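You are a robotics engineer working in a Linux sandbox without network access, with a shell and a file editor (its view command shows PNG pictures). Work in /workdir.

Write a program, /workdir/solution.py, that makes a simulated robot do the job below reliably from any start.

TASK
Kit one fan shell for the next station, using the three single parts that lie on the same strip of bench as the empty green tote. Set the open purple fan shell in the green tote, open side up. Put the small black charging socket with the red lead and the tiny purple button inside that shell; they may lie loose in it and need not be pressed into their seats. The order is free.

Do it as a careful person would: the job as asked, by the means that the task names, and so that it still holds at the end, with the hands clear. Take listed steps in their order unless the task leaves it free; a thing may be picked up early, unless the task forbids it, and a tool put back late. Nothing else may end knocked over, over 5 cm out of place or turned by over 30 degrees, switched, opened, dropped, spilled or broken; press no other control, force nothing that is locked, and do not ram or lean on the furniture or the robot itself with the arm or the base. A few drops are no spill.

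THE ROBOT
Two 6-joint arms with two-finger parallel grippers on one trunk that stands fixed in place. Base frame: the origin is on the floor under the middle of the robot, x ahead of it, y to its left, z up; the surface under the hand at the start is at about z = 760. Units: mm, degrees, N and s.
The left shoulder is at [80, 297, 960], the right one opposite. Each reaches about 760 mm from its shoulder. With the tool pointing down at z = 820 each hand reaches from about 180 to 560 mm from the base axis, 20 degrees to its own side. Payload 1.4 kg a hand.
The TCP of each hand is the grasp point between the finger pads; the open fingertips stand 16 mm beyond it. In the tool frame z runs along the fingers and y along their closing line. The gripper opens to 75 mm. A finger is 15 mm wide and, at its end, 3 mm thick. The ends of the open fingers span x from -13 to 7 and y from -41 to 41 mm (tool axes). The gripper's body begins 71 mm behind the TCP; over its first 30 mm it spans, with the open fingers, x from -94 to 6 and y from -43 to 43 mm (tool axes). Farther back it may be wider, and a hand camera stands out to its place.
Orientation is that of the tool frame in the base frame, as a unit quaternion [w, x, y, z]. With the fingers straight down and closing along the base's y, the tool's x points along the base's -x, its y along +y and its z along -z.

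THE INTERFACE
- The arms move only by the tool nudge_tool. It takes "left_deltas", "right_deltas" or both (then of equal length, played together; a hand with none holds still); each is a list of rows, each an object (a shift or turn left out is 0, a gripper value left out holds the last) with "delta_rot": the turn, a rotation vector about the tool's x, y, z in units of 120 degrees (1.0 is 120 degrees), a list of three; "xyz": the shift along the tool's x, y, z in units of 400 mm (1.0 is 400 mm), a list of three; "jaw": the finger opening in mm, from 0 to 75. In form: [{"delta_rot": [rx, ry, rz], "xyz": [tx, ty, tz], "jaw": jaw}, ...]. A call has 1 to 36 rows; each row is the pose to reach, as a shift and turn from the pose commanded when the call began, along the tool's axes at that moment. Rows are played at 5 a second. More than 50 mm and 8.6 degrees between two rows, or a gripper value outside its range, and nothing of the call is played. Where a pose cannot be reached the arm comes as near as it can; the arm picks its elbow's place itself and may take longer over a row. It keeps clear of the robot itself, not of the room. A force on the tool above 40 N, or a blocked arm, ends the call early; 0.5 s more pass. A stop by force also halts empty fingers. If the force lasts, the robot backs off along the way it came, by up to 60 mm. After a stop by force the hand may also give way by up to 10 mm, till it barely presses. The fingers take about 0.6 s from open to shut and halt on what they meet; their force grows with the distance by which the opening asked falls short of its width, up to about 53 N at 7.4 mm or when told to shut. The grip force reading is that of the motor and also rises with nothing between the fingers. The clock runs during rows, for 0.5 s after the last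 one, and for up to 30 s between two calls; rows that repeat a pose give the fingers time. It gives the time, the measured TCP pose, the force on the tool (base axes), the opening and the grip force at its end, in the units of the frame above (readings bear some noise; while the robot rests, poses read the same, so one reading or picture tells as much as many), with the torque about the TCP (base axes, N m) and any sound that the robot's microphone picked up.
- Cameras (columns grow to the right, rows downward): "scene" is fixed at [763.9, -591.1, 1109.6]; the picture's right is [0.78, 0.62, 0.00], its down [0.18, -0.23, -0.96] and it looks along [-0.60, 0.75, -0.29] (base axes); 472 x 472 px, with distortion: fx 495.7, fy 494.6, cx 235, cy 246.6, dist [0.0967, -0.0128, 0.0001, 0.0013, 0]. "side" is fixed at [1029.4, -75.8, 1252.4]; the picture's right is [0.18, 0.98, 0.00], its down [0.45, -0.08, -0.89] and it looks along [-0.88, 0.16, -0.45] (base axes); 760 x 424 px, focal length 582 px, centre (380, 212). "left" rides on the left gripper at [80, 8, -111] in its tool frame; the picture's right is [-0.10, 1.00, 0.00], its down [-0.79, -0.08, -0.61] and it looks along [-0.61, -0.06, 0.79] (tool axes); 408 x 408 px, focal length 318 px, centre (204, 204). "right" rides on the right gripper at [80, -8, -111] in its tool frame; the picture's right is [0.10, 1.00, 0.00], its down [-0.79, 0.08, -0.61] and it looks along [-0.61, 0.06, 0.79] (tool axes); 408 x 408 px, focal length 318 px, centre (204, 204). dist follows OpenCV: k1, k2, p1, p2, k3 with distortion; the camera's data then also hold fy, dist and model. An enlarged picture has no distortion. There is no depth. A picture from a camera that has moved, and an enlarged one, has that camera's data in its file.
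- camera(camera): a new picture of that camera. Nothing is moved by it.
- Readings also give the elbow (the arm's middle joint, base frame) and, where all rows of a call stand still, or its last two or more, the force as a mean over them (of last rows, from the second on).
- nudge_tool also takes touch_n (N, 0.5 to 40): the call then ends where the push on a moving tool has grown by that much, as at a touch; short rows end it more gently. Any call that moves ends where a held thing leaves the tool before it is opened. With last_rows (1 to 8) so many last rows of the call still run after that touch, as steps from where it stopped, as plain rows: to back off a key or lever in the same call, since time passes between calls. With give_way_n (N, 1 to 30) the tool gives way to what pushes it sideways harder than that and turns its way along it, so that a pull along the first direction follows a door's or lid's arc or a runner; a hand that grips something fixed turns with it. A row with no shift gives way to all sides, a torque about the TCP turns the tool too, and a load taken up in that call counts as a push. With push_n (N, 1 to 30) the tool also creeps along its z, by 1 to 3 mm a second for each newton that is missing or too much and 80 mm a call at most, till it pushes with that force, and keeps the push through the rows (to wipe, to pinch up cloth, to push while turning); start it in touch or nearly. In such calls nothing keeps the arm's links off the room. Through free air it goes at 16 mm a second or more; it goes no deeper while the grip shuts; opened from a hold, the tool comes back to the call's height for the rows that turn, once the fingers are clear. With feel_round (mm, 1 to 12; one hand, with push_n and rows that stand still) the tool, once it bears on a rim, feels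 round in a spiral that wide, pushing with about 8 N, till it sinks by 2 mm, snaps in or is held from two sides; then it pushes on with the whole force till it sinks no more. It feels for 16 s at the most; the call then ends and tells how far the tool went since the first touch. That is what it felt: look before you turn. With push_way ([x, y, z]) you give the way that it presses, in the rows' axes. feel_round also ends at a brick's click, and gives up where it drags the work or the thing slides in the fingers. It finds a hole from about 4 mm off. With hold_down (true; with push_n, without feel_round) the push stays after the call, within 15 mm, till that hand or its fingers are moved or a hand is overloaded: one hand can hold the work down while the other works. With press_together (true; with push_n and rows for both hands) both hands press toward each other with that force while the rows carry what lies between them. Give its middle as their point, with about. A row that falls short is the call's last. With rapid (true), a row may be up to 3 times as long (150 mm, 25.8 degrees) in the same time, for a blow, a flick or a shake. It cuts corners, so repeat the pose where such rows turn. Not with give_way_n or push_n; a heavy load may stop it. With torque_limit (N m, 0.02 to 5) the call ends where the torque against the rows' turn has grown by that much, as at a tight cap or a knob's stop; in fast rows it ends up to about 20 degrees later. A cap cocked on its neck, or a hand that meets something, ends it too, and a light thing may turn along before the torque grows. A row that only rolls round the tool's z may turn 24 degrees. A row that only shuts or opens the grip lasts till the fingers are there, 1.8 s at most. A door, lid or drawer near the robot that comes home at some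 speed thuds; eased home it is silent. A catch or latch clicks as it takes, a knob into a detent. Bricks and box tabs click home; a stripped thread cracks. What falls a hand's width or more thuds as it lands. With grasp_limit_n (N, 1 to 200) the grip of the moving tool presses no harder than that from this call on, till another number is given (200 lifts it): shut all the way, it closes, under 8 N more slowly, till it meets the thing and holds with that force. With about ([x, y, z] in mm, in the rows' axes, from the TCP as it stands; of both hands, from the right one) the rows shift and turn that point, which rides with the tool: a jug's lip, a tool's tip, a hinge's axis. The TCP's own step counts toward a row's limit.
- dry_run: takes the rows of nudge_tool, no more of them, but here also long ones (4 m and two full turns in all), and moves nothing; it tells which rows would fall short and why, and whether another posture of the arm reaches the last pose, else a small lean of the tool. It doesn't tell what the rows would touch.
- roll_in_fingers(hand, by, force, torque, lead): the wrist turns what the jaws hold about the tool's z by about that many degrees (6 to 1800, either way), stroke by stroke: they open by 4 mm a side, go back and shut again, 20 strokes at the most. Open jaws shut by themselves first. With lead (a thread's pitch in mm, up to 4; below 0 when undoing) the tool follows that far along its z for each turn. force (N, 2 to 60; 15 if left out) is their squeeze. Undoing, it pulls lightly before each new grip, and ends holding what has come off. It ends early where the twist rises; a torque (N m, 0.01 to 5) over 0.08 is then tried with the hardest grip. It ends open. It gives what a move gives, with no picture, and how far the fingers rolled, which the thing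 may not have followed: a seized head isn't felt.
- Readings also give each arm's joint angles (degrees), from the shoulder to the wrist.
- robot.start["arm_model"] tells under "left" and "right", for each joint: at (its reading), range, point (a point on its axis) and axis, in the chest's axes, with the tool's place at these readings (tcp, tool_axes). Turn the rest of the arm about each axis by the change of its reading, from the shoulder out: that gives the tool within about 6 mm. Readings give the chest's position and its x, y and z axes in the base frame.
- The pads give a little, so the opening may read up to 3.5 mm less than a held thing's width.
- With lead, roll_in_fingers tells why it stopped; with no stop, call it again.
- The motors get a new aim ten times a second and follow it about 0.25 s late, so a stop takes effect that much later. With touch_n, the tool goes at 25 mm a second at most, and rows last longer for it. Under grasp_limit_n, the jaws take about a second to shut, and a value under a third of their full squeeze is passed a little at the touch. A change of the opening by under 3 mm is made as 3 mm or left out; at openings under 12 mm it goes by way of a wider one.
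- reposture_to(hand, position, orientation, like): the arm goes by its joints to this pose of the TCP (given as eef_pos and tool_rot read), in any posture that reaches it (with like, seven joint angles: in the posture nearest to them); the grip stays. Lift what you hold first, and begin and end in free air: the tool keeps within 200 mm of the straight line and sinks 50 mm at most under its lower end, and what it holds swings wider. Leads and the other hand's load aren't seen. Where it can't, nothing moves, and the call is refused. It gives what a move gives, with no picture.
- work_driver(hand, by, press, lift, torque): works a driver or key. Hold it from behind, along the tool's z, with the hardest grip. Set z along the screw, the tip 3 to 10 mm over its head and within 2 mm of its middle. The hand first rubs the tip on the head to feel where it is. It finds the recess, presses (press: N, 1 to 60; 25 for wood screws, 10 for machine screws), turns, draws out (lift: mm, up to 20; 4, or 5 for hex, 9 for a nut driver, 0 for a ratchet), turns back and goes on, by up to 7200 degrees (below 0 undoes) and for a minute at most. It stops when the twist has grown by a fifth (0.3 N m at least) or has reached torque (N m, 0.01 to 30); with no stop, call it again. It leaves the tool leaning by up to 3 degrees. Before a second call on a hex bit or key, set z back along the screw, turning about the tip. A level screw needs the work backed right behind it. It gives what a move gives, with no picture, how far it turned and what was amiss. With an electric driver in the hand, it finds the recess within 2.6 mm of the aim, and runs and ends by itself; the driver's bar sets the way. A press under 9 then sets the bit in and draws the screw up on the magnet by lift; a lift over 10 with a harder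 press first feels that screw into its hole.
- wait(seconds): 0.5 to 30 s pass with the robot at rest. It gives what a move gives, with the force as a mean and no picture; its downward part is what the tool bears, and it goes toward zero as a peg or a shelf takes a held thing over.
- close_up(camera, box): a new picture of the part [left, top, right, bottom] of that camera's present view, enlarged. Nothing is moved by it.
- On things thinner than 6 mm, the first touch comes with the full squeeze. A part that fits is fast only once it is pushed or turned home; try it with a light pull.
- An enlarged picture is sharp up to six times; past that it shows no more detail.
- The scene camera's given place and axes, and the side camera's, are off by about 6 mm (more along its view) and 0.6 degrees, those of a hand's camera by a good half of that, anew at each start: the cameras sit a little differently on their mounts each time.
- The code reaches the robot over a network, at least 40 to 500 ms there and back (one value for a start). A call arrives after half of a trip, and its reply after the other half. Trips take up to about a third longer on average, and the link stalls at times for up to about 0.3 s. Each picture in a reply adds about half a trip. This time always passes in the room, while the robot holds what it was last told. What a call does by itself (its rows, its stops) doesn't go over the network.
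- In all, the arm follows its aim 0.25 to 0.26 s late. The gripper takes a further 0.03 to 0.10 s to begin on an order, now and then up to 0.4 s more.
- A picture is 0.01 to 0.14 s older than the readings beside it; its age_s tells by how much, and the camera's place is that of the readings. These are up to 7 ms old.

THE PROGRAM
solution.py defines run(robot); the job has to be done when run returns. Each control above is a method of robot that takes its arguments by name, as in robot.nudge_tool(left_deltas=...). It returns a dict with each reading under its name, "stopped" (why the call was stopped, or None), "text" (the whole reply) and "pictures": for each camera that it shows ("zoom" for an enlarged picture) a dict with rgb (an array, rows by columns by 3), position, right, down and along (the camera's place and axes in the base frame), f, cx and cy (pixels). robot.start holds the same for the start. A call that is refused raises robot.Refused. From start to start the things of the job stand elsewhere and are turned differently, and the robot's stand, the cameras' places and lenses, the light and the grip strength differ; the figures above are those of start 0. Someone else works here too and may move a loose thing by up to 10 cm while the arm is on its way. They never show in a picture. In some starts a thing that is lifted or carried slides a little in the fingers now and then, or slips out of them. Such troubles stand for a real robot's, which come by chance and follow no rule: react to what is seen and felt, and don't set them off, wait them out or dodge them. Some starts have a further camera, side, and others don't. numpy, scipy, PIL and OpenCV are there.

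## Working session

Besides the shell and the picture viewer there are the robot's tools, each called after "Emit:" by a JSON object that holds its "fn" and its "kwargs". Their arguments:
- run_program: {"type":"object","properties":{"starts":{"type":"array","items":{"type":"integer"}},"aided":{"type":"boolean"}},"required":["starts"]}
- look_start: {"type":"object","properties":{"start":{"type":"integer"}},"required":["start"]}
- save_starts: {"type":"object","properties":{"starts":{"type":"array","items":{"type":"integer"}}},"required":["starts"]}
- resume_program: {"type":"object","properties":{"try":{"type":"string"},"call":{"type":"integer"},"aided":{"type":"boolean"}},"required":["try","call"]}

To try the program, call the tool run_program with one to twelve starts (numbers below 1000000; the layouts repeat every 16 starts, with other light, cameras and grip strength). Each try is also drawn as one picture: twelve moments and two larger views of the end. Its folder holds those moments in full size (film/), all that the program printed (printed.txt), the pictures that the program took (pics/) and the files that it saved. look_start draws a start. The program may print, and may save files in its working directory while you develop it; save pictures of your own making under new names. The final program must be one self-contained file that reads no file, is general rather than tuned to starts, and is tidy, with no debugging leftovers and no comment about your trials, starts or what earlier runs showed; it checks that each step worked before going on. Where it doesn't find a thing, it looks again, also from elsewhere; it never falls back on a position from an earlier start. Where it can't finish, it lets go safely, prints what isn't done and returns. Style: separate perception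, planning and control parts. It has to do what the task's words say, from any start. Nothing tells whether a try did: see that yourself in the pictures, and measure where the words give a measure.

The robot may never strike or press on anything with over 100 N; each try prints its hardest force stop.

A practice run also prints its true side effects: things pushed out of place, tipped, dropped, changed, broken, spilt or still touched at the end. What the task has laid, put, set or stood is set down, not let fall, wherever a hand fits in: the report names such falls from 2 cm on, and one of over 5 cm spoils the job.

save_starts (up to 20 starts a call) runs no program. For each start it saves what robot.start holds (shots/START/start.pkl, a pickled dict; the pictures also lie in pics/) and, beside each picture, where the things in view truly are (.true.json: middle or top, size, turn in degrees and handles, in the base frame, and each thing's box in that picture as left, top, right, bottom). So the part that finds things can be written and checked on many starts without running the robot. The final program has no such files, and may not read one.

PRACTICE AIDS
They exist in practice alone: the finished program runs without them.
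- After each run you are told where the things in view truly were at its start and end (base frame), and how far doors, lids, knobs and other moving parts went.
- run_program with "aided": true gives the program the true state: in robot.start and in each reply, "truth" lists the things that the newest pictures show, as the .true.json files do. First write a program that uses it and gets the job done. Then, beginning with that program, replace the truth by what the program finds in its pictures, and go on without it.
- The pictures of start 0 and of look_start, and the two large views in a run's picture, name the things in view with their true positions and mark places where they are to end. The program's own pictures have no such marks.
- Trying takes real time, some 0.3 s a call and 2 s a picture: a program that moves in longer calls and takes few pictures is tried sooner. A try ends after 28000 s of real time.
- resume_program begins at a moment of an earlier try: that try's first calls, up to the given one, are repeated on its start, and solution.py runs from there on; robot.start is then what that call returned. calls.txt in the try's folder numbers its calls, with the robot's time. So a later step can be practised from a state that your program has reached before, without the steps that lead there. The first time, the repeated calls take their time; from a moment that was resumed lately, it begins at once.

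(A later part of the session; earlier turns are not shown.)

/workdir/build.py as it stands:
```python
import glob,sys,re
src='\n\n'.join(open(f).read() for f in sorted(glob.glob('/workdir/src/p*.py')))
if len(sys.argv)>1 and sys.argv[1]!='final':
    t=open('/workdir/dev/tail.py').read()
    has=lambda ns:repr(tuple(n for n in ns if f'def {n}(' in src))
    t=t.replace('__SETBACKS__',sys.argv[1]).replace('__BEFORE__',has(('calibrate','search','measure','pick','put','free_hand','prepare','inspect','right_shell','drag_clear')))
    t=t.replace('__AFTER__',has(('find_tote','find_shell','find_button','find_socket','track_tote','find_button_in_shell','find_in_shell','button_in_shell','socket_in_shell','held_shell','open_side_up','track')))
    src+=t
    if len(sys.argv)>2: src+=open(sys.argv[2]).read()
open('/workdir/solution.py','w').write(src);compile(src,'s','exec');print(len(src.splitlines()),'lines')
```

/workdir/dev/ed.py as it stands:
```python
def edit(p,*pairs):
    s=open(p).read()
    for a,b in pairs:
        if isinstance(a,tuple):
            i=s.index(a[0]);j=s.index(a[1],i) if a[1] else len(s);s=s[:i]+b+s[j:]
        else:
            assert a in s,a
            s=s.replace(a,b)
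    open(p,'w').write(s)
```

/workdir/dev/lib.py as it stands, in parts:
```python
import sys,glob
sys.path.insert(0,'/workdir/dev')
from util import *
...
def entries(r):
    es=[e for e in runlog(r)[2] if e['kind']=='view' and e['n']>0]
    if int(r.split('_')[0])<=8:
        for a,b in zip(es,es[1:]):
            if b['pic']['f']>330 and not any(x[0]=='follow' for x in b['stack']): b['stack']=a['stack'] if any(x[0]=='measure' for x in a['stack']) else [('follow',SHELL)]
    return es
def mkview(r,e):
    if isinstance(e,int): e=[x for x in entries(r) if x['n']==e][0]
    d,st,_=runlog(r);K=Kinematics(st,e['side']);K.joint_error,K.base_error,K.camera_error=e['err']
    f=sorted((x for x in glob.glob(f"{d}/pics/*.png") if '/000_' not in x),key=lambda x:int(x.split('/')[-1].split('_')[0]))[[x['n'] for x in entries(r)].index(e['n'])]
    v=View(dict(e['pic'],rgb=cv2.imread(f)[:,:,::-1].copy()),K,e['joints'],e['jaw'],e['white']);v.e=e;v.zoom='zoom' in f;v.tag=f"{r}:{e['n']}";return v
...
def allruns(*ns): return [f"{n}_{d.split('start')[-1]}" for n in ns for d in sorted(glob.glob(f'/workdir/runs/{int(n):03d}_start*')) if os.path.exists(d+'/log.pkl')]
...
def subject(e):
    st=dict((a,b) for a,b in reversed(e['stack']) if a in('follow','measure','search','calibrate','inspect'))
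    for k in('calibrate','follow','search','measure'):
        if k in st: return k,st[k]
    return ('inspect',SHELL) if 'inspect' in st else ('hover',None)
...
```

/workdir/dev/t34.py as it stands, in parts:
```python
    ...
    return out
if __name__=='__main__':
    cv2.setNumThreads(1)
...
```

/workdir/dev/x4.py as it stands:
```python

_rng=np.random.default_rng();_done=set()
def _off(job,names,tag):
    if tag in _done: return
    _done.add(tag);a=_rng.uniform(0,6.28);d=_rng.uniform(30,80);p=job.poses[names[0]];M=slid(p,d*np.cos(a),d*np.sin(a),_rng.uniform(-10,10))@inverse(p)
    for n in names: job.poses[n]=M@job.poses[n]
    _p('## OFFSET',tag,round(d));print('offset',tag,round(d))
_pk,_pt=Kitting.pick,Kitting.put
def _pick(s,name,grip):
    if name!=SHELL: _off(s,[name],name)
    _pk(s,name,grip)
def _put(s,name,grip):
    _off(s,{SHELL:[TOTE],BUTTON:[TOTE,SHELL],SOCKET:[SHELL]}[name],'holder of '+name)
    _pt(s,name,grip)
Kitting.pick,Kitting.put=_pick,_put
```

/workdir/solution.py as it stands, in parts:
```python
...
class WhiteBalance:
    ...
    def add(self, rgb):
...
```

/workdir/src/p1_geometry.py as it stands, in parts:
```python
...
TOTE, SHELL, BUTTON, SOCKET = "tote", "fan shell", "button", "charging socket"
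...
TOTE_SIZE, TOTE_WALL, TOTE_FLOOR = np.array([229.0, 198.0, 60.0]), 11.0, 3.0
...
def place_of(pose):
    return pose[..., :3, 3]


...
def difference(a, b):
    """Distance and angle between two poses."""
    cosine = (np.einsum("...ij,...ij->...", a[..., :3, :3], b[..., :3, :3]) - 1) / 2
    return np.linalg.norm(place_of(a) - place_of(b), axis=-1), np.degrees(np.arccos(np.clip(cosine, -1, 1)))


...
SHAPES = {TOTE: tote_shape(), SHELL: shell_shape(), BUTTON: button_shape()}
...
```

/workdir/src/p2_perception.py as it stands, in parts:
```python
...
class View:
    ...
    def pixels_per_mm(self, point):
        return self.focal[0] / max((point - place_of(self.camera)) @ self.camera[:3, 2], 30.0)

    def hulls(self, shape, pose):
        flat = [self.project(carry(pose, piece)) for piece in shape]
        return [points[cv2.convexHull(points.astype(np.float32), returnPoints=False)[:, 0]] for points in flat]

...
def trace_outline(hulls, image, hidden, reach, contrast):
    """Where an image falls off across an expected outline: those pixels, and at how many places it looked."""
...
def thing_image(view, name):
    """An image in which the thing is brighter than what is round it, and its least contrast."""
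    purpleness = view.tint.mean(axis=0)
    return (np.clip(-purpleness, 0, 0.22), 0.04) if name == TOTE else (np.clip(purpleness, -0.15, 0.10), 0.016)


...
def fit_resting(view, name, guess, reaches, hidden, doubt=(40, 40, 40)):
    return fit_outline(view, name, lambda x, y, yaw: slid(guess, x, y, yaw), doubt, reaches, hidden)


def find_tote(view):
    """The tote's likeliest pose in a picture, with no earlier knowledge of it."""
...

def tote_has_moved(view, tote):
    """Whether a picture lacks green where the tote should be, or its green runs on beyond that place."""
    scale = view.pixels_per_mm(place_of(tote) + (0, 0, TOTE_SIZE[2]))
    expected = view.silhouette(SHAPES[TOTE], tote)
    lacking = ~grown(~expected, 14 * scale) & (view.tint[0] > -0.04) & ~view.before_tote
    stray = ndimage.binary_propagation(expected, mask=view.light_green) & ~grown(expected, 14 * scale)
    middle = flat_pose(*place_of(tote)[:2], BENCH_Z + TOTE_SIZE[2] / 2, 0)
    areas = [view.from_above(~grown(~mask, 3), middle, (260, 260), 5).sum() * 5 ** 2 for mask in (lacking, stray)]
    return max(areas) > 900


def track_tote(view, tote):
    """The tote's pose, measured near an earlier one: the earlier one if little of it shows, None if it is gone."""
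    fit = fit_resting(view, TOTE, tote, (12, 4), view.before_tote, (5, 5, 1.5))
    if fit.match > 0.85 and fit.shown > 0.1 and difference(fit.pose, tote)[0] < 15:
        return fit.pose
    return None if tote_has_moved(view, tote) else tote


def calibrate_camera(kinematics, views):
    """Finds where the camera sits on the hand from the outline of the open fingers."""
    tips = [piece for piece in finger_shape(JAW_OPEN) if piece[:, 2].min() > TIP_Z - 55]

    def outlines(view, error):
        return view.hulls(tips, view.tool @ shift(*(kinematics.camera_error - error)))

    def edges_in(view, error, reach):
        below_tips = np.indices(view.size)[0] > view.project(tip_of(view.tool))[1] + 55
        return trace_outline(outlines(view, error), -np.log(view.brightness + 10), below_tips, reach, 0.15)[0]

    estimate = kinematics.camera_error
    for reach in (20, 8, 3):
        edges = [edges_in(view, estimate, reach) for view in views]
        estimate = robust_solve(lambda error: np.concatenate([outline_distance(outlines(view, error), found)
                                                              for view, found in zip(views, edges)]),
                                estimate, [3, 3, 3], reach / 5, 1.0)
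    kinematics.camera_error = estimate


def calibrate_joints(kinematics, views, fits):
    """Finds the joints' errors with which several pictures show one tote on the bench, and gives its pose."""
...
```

```bash
cd /workdir && cat > /tmp/e1.py <<'EOF'
import sys; sys.path.insert(0,'/workdir/dev')
from ed import edit
edit('/workdir/src/p2_perception.py',
 (('def tote_has_moved(','def calibrate_camera('),'''def track_tote(view, tote):
    """The tote's pose, measured near an earlier one: the earlier one if little of it shows, None if it is gone."""
    fit = fit_resting(view, TOTE, tote, (12, 4), view.before_tote, (5, 5, 1.5))
    if difference(fit.pose, tote)[0] > 15:
        return None
    if fit.match > 0.85 and fit.shown > 0.1:
        return fit.pose
    (image, contrast), scale = thing_image(view, TOTE), view.pixels_per_mm(place_of(tote) + (0, 0, TOTE_SIZE[2]))
    edges, looked = trace_outline(view.hulls(SHAPES[TOTE], fit.pose), image, view.before_tote, 5 * scale, contrast)
    return None if looked - len(edges) > 10 else tote


'''))
EOF
python /tmp/e1.py && cat > dev/t36.py <<'EOF'
from lib import *
import re
from multiprocessing import Pool
def one(r):
    out=[]
    es=entries(r)
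    cal=[e for e in es if subject(e)[0]=='calibrate' and not any(a=='search' for a,b in e['stack'])]
    for k in range(0,len(cal)-3,4):
        vs=[mkview(r,e) for e in cal[k:k+4]]
        K=vs[0].kinematics
        for v in vs: v.kinematics=K
        fits={v:f for v in vs if (f:=find_tote(v))}
        if len(fits)<3: out.append((r,'few'));continue
        calibrate_camera(K,vs);t=calibrate_joints(K,list(fits),list(fits.values()))
        for v in fits:
            f=fit_resting(v, TOTE, t, (12, 4), v.before_tote, (5, 5, 1.5))
            image,contrast=thing_image(v,TOTE)
            scale = v.pixels_per_mm(place_of(t) + (0, 0, TOTE_SIZE[2]))
            ed,looked=trace_outline(v.hulls(SHAPES[TOTE],f.pose),image,v.before_tote,5*scale,contrast)
            out.append((v.tag,round(f.match,2),round(f.shown,2),round(difference(f.pose,t)[0],1),looked,looked-len(ed),track_tote(v,t) is None))
    return out
if __name__=='__main__':
    cv2.setNumThreads(1)
    with Pool(2) as p: R=sum(p.map(one,allruns(12,13,15,16,20,26,27)),[])
    pickle.dump(R,open('/tmp/t36.pkl','wb'))
    print(len(R),[x for x in R if len(x)==2]);R=[x for x in R if len(x)>2]
    print('none',[x for x in R if x[-1]])
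    print('lowest match',sorted(R,key=lambda x:x[1])[:10])
    print('largest diff',sorted(R,key=lambda x:-x[3])[:10])
EOF
cd dev && time python t36.py
```

```text
528 []
none [('13_13:5', np.float64(0.72), np.float64(0.72), np.float64(1.1), 127, 15, True), ('13_13:9', np.float64(0.72), np.float64(0.76), np.float64(2.5), 132, 18, True), ('13_13:20', np.float64(0.69), np.float64(0.66), np.float64(3.7), 111, 15, True), ('15_35:9', np.float64(0.8), np.float64(0.71), np.float64(0.9), 115, 23, True), ('26_117:9', np.float64(0.81), np.float64(0.82), np.float64(1.6), 136, 13, True), ('26_182:9', np.float64(0.83), np.float64(0.72), np.float64(1.1), 124, 15, True)]
lowest match [('13_19:11', np.float64(0.58), np.float64(0.86), np.float64(3.3), 159, 9, False), ('26_185:15', np.float64(0.58), np.float64(0.73), np.float64(3.2), 108, 0, False), ('15_35:16', np.float64(0.65), np.float64(0.73), np.float64(0.6), 130, 2, False), ('16_52:18', np.float64(0.66), np.float64(0.83), np.float64(1.0), 147, 4, False), ('20_67:16', np.float64(0.66), np.float64(0.76), np.float64(1.9), 134, 0, False), ('12_3:16', np.float64(0.67), np.float64(0.75), np.float64(2.8), 134, 0, False), ('16_51:16', np.float64(0.67), np.float64(0.76), np.float64(4.0), 136, 1, False), ('26_185:9', np.float64(0.68), np.float64(0.81), np.float64(2.3), 124, 2, False), ('13_13:20', np.float64(0.69), np.float64(0.66), np.float64(3.7), 111, 15, True), ('20_65:11', np.float64(0.7), np.float64(0.8), np.float64(2.0), 140, 3, False)]
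largest diff [('16_53:9', np.float64(0.79), np.float64(0.79), np.float64(6.7), 126, 1, False), ('20_69:9', np.float64(0.8), np.float64(0.78), np.float64(6.0), 123, 0, False), ('13_14:5', np.float64(0.76), np.float64(0.61), np.float64(5.1), 119, 0, False), ('20_62:20', np.float64(0.74), np.float64(0.6), np.float64(5.0), 117, 0, False), ('20_62:5', np.float64(0.74), np.float64(0.64), np.float64(4.5), 123, 0, False), ('13_15:16', np.float64(0.99), np.float64(0.83), np.float64(4.2), 146, 1, False), ('16_51:16', np.float64(0.67), np.float64(0.76), np.float64(4.0), 136, 1, False), ('16_47:16', np.float64(0.99), np.float64(0.82), np.float64(3.9), 146, 1, False), ('16_49:5', np.float64(0.99), np.float64(0.63), np.float64(3.8), 108, 1, False), ('16_54:5', np.float64(0.84), np.float64(0.63), np.float64(3.8), 111, 2, False)]
real	1m0.179s
user	1m51.529s
sys	0m0.825s
```

```bash
cd /workdir && cat > dev/t37.py <<'EOF'
import pickle,numpy as np
np.set_printoptions(suppress=True,precision=2,linewidth=200)
R=pickle.load(open('/tmp/t34.pkl','rb'));C=pickle.load(open('/tmp/t36.pkl','rb'))
ok=lambda f:f[0]>.85 and f[1]>.1 and f[2]<15
for a,b,c in [(10,0,0),(10,.2,0),(10,.25,0),(10,.3,0),(10,.4,0),(0,.2,6),(0,.2,10),(0,.25,5)]:
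    r=lambda f:not ok(f) and (f[3]-f[4]>max(a,b*f[3])+c or f[2]>15)
    fp=[x for x in R if r(x[2])]
    print((a,b,c),'cal',sum(r([x[1],x[2],x[3],x[4],x[4]-x[5]]) for x in C),'false alarms',len(fp),'of',len(R),'missed',{c:f"{sum(not r(f) for x in R if x[1]==c for f in x[3])}/{sum(len(x[3]) for x in R if x[1]==c)}" for c in('put fan','put but','put cha')})
EOF
python dev/t37.py
```

```text
(10, 0, 0) cal 6 false alarms 21 of 839 missed {'put fan': '6/198', 'put but': '3/192', 'put cha': '3/192'}
(10, 0.2, 0) cal 0 false alarms 12 of 839 missed {'put fan': '8/198', 'put but': '3/192', 'put cha': '4/192'}
(10, 0.25, 0) cal 0 false alarms 10 of 839 missed {'put fan': '10/198', 'put but': '4/192', 'put cha': '4/192'}
(10, 0.3, 0) cal 0 false alarms 8 of 839 missed {'put fan': '12/198', 'put but': '4/192', 'put cha': '5/192'}
(10, 0.4, 0) cal 0 false alarms 6 of 839 missed {'put fan': '17/198', 'put but': '9/192', 'put cha': '7/192'}
(0, 0.2, 6) cal 0 false alarms 8 of 839 missed {'put fan': '12/198', 'put but': '6/192', 'put cha': '5/192'}
(0, 0.2, 10) cal 0 false alarms 8 of 839 missed {'put fan': '16/198', 'put but': '10/192', 'put cha': '5/192'}
(0, 0.25, 5) cal 0 false alarms 8 of 839 missed {'put fan': '15/198', 'put but': '8/192', 'put cha': '5/192'}
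```

```bash
cd /workdir && python - <<'EOF'
import sys; sys.path.insert(0,'/workdir/dev')
from ed import edit
edit('/workdir/src/p2_perception.py',
 ("return None if looked - len(edges) > 10 else tote","return None if looked - len(edges) > max(10, 0.3 * looked) else tote"))
EOF
python build.py 14 dev/x4.py
```

```text
1622 lines
```

Emit:
{"fn": "run_program", "kwargs": {"starts": [76,77,78,79,80,81], "aided": true}}

```text
start 76: the program ran to its end; ended at 354 s after 214 calls; force stops 0; side effects: none; picture: runs/028_start76/film.png
truly, at the start (base frame, mm): fan shell middle [381.0, 101.0, 774.0], turned -164.0 degrees; passed tote middle [415.0, -82.0, 790.0], turned 27.0 degrees; charging socket middle [491.0, -246.0, 764.0], turned 130.0 degrees; small button middle [425.0, 261.0, 762.0], turned 133.0 degrees; socket lead middle [476.0, -217.0, 763.0], turned to -0.0 degrees (shut 0.0, open 105.0); marker pen middle [415.0, 400.0, 769.0], turned 90.0 degrees; kitchen scale middle [435.0, -400.0, 769.0], turned -90.0 degrees
truly, at the end (base frame, mm): fan shell middle [385.0, -66.0, 777.0], turned 27.0 degrees; passed tote middle [415.0, -82.0, 790.0], turned 27.0 degrees; charging socket middle [391.0, -61.0, 771.0], turned -145.0 degrees; small button middle [374.0, -74.0, 768.0], turned -65.0 degrees; kitchen scale tare button middle [349.0, -455.0, 779.0], slid to -0.0 (shut 0.0, open 2.0); marker pen middle [415.0, 400.0, 769.0], turned 90.0 degrees; kitchen scale middle [435.0, -400.0, 769.0], turned -90.0 degrees; counting dish middle [370.0, -572.0, 775.0], turned 93.0 degrees; socket lead middle [361.0, -73.0, 768.0], turned to 13.3 degrees (shut 0.0, open 105.0)
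truly, parts that move: socket lead turns from 0 (shut) to 105 (open) degrees: -0 at the start, -0.2 to 13.3 on the way, 13.3 at the end; kitchen scale tare button slides from 0 (shut) to 2 (open) mm: -0 at the start, -0 to -0 on the way, -0 at the end; bottom left spares cabinet drawer slides from 0 (shut) to 109 (open) mm: 0 at the start, 0 to 0 on the way, 0 at the end; second left spares cabinet drawer slides from 0 (shut) to 109 (open) mm: 0 at the start, 0 to 0 on the way, 0 at the end; third left spares cabinet drawer slides from 0 (shut) to 109 (open) mm: 0 at the start, 0 to 0 on the way, 0 at the end
offset holder of fan shell 79
Setback: the tote has been moved
Setback: the tote has been moved
offset button 31
Setback: the button isn't where it was
offset holder of button 79
Setback: the tote has been moved
offset charging socket 35
Setback: the charging socket isn't where it was
offset holder of charging socket 52
Setback: the fan shell isn't where it was
The fan shell is kitted.

start 77: the program ran to its end; ended at 292 s after 181 calls; force stops 0; side effects: none; picture: runs/028_start77/film.png
truly, at the start (base frame, mm): fan shell middle [534.0, 206.0, 774.0], turned -153.0 degrees; passed tote middle [494.0, 10.0, 790.0], turned 4.0 degrees; charging socket middle [541.0, -146.0, 764.0], turned 130.0 degrees; small button middle [445.0, 204.0, 762.0], turned 173.0 degrees; socket lead middle [526.0, -117.0, 763.0], turned to -0.0 degrees (shut 0.0, open 105.0); marker pen middle [465.0, 500.0, 769.0], turned 90.0 degrees; kitchen scale tare button middle [399.0, -355.0, 779.0], slid to -0.0 (shut 0.0, open 2.0); kitchen scale middle [485.0, -300.0, 769.0], turned -90.0 degrees
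truly, at the end (base frame, mm): fan shell middle [473.0, 5.0, 777.0], turned 48.0 degrees; passed tote middle [494.0, 10.0, 790.0], turned 4.0 degrees; charging socket middle [449.0, -26.0, 770.0], turned 62.0 degrees; small button middle [467.0, -4.0, 768.0], turned -37.0 degrees; kitchen scale tare button middle [399.0, -355.0, 779.0], slid to -0.0 (shut 0.0, open 2.0); counting dish middle [420.0, -472.0, 775.0], turned 93.0 degrees; marker pen middle [465.0, 500.0, 769.0], turned 90.0 degrees; kitchen scale middle [485.0, -300.0, 769.0], turned -90.0 degrees; bottom left spares cabinet drawer middle [550.0, -616.0, 783.0], slid to 0.0 (shut 0.0, open 109.0)
truly, parts that move: socket lead turns from 0 (shut) to 105 (open) degrees: -0 at the start, -1 to 23.1 on the way, 23 at the end; kitchen scale tare button slides from 0 (shut) to 2 (open) mm: -0 at the start, -0 to -0 on the way, -0 at the end; second left spares cabinet drawer slides from 0 (shut) to 109 (open) mm: 0 at the start, 0 to 0 on the way, 0 at the end; third left spares cabinet drawer slides from 0 (shut) to 109 (open) mm: 0 at the start, 0 to 0 on the way, 0 at the end; second middle spares cabinet drawer slides from 0 (shut) to 109 (open) mm: 0 at the start, 0 to 0 on the way, 0 at the end; third middle spares cabinet drawer slides from 0 (shut) to 109 (open) mm: 0 at the start, 0 to 0 on the way, 0 at the end; bottom middle spares cabinet drawer slides from 0 (shut) to 109 (open) mm: 0 at the start, 0 to 0 on the way, 0 at the end; bottom left spares cabinet drawer slides from 0 (shut) to 109 (open) mm: 0 at the start, 0 to 0 on the way, 0 at the end
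offset holder of fan shell 39
Setback: the tote has been moved
offset button 75
Setback: the button isn't where it was
offset holder of button 37
Setback: the tote has been moved
offset charging socket 73
Setback: the charging socket isn't where it was
offset holder of charging socket 30
Setback: the fan shell isn't where it was
The fan shell is kitted.

start 78: the program ran to its end; ended at 303 s after 193 calls; force stops 0; side effects: none; picture: runs/028_start78/film.png
truly, at the start (base frame, mm): fan shell middle [456.0, 262.0, 774.0], turned -158.0 degrees; passed tote middle [433.0, -6.0, 790.0], turned -86.0 degrees; charging socket middle [491.0, -196.0, 764.0], turned 130.0 degrees; small button middle [349.0, 310.0, 762.0], turned 44.0 degrees; marker pen middle [415.0, 450.0, 769.0], turned 90.0 degrees; socket lead middle [476.0, -167.0, 763.0], turned to -0.0 degrees (shut 0.0, open 105.0); kitchen scale middle [435.0, -350.0, 769.0], turned -90.0 degrees; kitchen scale tare button middle [349.0, -405.0, 779.0], slid to -0.0 (shut 0.0, open 2.0)
truly, at the end (base frame, mm): fan shell middle [436.0, -22.0, 777.0], turned -131.0 degrees; passed tote middle [433.0, -6.0, 790.0], turned -86.0 degrees; charging socket middle [456.0, -3.0, 772.0], turned -128.0 degrees; small button middle [445.0, -18.0, 768.0], turned 52.0 degrees; kitchen scale tare button middle [349.0, -405.0, 779.0], slid to -0.0 (shut 0.0, open 2.0); counting dish middle [370.0, -522.0, 775.0], turned 93.0 degrees; marker pen middle [415.0, 450.0, 769.0], turned 90.0 degrees; kitchen scale middle [435.0, -350.0, 769.0], turned -90.0 degrees; bottom left spares cabinet drawer middle [500.0, -666.0, 783.0], slid to 0.0 (shut 0.0, open 109.0)
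truly, parts that move: socket lead turns from 0 (shut) to 105 (open) degrees: -0 at the start, -0.1 to 37.4 on the way, 37.4 at the end; kitchen scale tare button slides from 0 (shut) to 2 (open) mm: -0 at the start, -0 to -0 on the way, -0 at the end; bottom left spares cabinet drawer slides from 0 (shut) to 109 (open) mm: 0 at the start, 0 to 0 on the way, 0 at the end
Setback: the fan shell isn't where it was
offset holder of fan shell 31
Setback: the tote has been moved
offset button 52
Setback: the button isn't where it was
offset holder of button 70
Setback: the tote has been moved
offset charging socket 55
Setback: the charging socket isn't where it was
offset holder of charging socket 42
Setback: the fan shell isn't where it was
The fan shell is kitted.

start 79: the program ran to its end; ended at 341 s after 184 calls; force stops 0; side effects: none; picture: runs/028_start79/film.png
truly, at the start (base frame, mm): fan shell middle [426.0, 294.0, 774.0], turned -134.0 degrees; passed tote middle [328.0, -14.0, 790.0], turned -93.0 degrees; charging socket middle [441.0, -196.0, 764.0], turned 130.0 degrees; small button middle [488.0, 168.0, 762.0], turned 113.0 degrees; socket lead middle [426.0, -167.0, 763.0], turned to -0.0 degrees (shut 0.0, open 105.0); marker pen middle [365.0, 450.0, 769.0], turned 90.0 degrees; kitchen scale middle [385.0, -350.0, 769.0], turned -90.0 degrees
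truly, at the end (base frame, mm): fan shell middle [320.0, -53.0, 777.0], turned 176.0 degrees; passed tote middle [328.0, -14.0, 790.0], turned -93.0 degrees; charging socket middle [324.0, -52.0, 772.0], turned 1.0 degrees; small button middle [345.0, -52.0, 768.0], turned -168.0 degrees; kitchen scale tare button middle [299.0, -405.0, 779.0], slid to -0.0 (shut 0.0, open 2.0); marker pen middle [365.0, 450.0, 769.0], turned 90.0 degrees; counting dish middle [320.0, -522.0, 775.0], turned 93.0 degrees; kitchen scale middle [385.0, -350.0, 769.0], turned -90.0 degrees; bottom left spares cabinet drawer middle [450.0, -665.0, 783.0], slid to 0.0 (shut 0.0, open 109.0); socket lead middle [354.0, -59.0, 769.0], turned to 36.2 degrees (shut 0.0, open 105.0)
truly, parts that move: socket lead turns from 0 (shut) to 105 (open) degrees: -0 at the start, -0 to 36.6 on the way, 36.2 at the end; kitchen scale tare button slides from 0 (shut) to 2 (open) mm: -0 at the start, -0 to -0 on the way, -0 at the end; third left spares cabinet drawer slides from 0 (shut) to 109 (open) mm: 0 at the start, 0 to 0 on the way, 0 at the end; bottom left spares cabinet drawer slides from 0 (shut) to 109 (open) mm: 0 at the start, 0 to 0 on the way, 0 at the end; bottom middle spares cabinet drawer slides from 0 (shut) to 109 (open) mm: 0 at the start, 0 to 0 on the way, 0 at the end
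offset holder of fan shell 66
Setback: the tote has been moved
offset button 40
Setback: the button isn't where it was
offset holder of button 44
Setback: the tote has been moved
offset charging socket 50
Setback: the charging socket isn't where it was
offset holder of charging socket 40
Setback: the fan shell isn't where it was
The fan shell is kitted.

start 80: the program ran to its end; ended at 333 s after 181 calls; force stops 0; side effects: none; picture: runs/028_start80/film.png
truly, at the start (base frame, mm): fan shell middle [469.0, 280.0, 774.0], turned 49.0 degrees; passed tote middle [347.0, -3.0, 790.0], turned -68.0 degrees; charging socket middle [441.0, -196.0, 764.0], turned 130.0 degrees; small button middle [334.0, 260.0, 762.0], turned 175.0 degrees; marker pen middle [365.0, 450.0, 769.0], turned 90.0 degrees; socket lead middle [426.0, -167.0, 763.0], turned to -0.0 degrees (shut 0.0, open 105.0); kitchen scale middle [385.0, -350.0, 769.0], turned -90.0 degrees; kitchen scale tare button middle [299.0, -405.0, 779.0], slid to -0.0 (shut 0.0, open 2.0)
truly, at the end (base frame, mm): fan shell middle [358.0, -19.0, 777.0], turned -143.0 degrees; passed tote middle [347.0, -3.0, 790.0], turned -68.0 degrees; charging socket middle [387.0, 6.0, 770.0], turned -135.0 degrees; small button middle [372.0, -12.0, 768.0], turned -52.0 degrees; kitchen scale tare button middle [299.0, -405.0, 779.0], slid to -0.0 (shut 0.0, open 2.0); marker pen middle [365.0, 450.0, 769.0], turned 90.0 degrees; counting dish middle [320.0, -522.0, 775.0], turned 93.0 degrees; kitchen scale middle [385.0, -350.0, 769.0], turned -90.0 degrees; bottom left spares cabinet drawer middle [450.0, -665.0, 783.0], slid to 0.0 (shut 0.0, open 109.0)
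truly, parts that move: socket lead turns from 0 (shut) to 105 (open) degrees: -0 at the start, -0.2 to 5.6 on the way, 5.6 at the end; kitchen scale tare button slides from 0 (shut) to 2 (open) mm: -0 at the start, -0 to -0 on the way, -0 at the end; bottom left spares cabinet drawer slides from 0 (shut) to 109 (open) mm: 0 at the start, 0 to 0 on the way, 0 at the end
offset holder of fan shell 64
Setback: the tote has been moved
offset button 48
Setback: the button isn't where it was
offset holder of button 39
Setback: the tote has been moved
offset charging socket 43
Setback: the charging socket isn't where it was
offset holder of charging socket 43
Setback: the fan shell isn't where it was
The fan shell is kitted.

start 81: the program ran to its end; ended at 347 s after 185 calls; force stops 0; side effects: none; picture: runs/028_start81/film.png
truly, at the start (base frame, mm): fan shell middle [386.0, 260.0, 774.0], turned 53.0 degrees; passed tote middle [320.0, 63.0, 790.0], turned -91.0 degrees; charging socket middle [441.0, -146.0, 764.0], turned 130.0 degrees; small button middle [345.0, 360.0, 762.0], turned -123.0 degrees; socket lead middle [426.0, -117.0, 763.0], turned to -0.0 degrees (shut 0.0, open 105.0); marker pen middle [365.0, 500.0, 769.0], turned 90.0 degrees; kitchen scale middle [385.0, -300.0, 769.0], turned -90.0 degrees
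truly, at the end (base frame, mm): fan shell middle [327.0, 40.0, 777.0], turned -137.0 degrees; passed tote middle [320.0, 63.0, 790.0], turned -91.0 degrees; charging socket middle [327.0, 46.0, 771.0], turned 45.0 degrees; small button middle [337.0, 58.0, 768.0], turned -133.0 degrees; kitchen scale tare button middle [299.0, -355.0, 779.0], slid to -0.0 (shut 0.0, open 2.0); counting dish middle [320.0, -472.0, 775.0], turned 93.0 degrees; marker pen middle [365.0, 500.0, 769.0], turned 90.0 degrees; kitchen scale middle [385.0, -300.0, 769.0], turned -90.0 degrees; second left spares cabinet drawer middle [450.0, -616.0, 899.0], slid to 0.0 (shut 0.0, open 109.0); third left spares cabinet drawer middle [450.0, -616.0, 841.0], slid to 0.0 (shut 0.0, open 109.0); bottom left spares cabinet drawer middle [450.0, -616.0, 783.0], slid to 0.0 (shut 0.0, open 109.0); socket lead middle [353.0, 62.0, 769.0], turned to 23.4 degrees (shut 0.0, open 105.0); top drawer unit drawer middle [356.0, -580.0, 560.0], slid to 0.0 (shut 0.0, open 165.0)
truly, parts that move: socket lead turns from 0 (shut) to 105 (open) degrees: -0 at the start, -0.2 to 23.5 on the way, 23.4 at the end; kitchen scale tare button slides from 0 (shut) to 2 (open) mm: -0 at the start, -0 to -0 on the way, -0 at the end; top drawer unit drawer slides from 0 (shut) to 165 (open) mm: 0 at the start, 0 to 0 on the way, 0 at the end; bottom left spares cabinet drawer slides from 0 (shut) to 109 (open) mm: 0 at the start, 0 to 0 on the way, 0 at the end; second left spares cabinet drawer slides from 0 (shut) to 109 (open) mm: 0 at the start, 0 to 0 on the way, 0 at the end; third left spares cabinet drawer slides from 0 (shut) to 109 (open) mm: 0 at the start, 0 to 0 on the way, 0 at the end
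Setback: the fan shell isn't where it was
offset holder of fan shell 70
Setback: the tote has been moved
offset button 42
Setback: the button isn't where it was
offset holder of button 61
Setback: the tote has been moved
offset charging socket 43
Setback: the charging socket isn't where it was
offset holder of charging socket 49
Setback: the fan shell isn't where it was
The fan shell is kitted.
```

```bash
cd /workdir && python build.py final && awk 'length>120' solution.py; python - <<'EOF'
import ast,re
s=open('solution.py').read();t=ast.parse(s)
names=set()
for n in ast.walk(t):
    if isinstance(n,(ast.FunctionDef,ast.ClassDef)): names.add(n.name)
    if isinstance(n,ast.Name) and isinstance(n.ctx,ast.Store): names.add(n.id)
    if isinstance(n,ast.Attribute) and isinstance(n.ctx,ast.Store): names.add(n.attr)
    if isinstance(n,ast.alias): names.add(n.asname or n.name)
    if isinstance(n,ast.arg): names.add(n.arg)
print('once:',[n for n in names if len(re.findall(r'\b'+re.escape(n)+r'\b',s))<2])
for f in ast.walk(t):
    if isinstance(f,ast.FunctionDef):
        st={n.id for n in ast.walk(f) if isinstance(n,ast.Name) and isinstance(n.ctx,ast.Store)}|{a.arg for a in f.args.args}
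        ld={n.id for n in ast.walk(f) if isinstance(n,ast.Name) and isinstance(n.ctx,ast.Load)}
        if st-ld-{'_'}: print(f.name,st-ld-{'_'})
EOF
grep -n -i -E 'truth|open\(|pickle|debug|start [0-9]|trial|imwrite' solution.py; grep -n 'print(' solution.py; python -m pyflakes solution.py 2>&1 | head
```

```text
1522 lines
once: []
490:        unknowns = robust_solve(lambda trial: outline_distance(view.hulls(shape, pose_from(*trial)), edges),
583:        return robust_solve(lambda trial: np.concatenate(distances(trial, edges)), unknowns, doubt, scale, 4.0, 10)
587:                   key=lambda trial: np.minimum(np.abs(np.concatenate(distances(trial, edges))), 8).sum())
1474:                print(f"Setback: {setback}")
1500:                print(f"Setback: {setback}")
1510:                print(f"Setback: {setback}")
1520:            print(f"Not done: the {name} doesn't lie as it should in the {HOLDERS[name]}.")
1522:            print("The fan shell is kitted." if job.inspected else "Not done: the last check of the kit.")
python3.13: No module named pyflakes
```

```bash
cd /workdir && sed -i 's/lambda trial:/lambda values:/; s/pose_from(\*trial)/pose_from(*values)/; s/distances(trial, edges)/distances(values, edges)/' src/p2_perception.py && python build.py final && awk 'length>120' solution.py; grep -n -i 'trial' solution.py; grep -n 'lambda values' solution.py; tail -15 solution.py; cp solution.py /tmp/final_a.py; md5sum solution.py
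```

```text
1522 lines
490:        unknowns = robust_solve(lambda values: outline_distance(view.hulls(shape, pose_from(*values)), edges),
583:        return robust_solve(lambda values: np.concatenate(distances(values, edges)), unknowns, doubt, scale, 4.0, 10)
587:                   key=lambda values: np.minimum(np.abs(np.concatenate(distances(values, edges))), 8).sum())
                return
            except Setback as setback:
                print(f"Setback: {setback}")


def run(robot):
    job = Kitting(robot)
    try:
        job.work()
    finally:
        job.withdraw()
        for name in job.missing:
            print(f"Not done: the {name} doesn't lie as it should in the {HOLDERS[name]}.")
        if not job.missing:
            print("The fan shell is kitted." if job.inspected else "Not done: the last check of the kit.")
733d86b4c44ebeaf564b490130536383  solution.py
```

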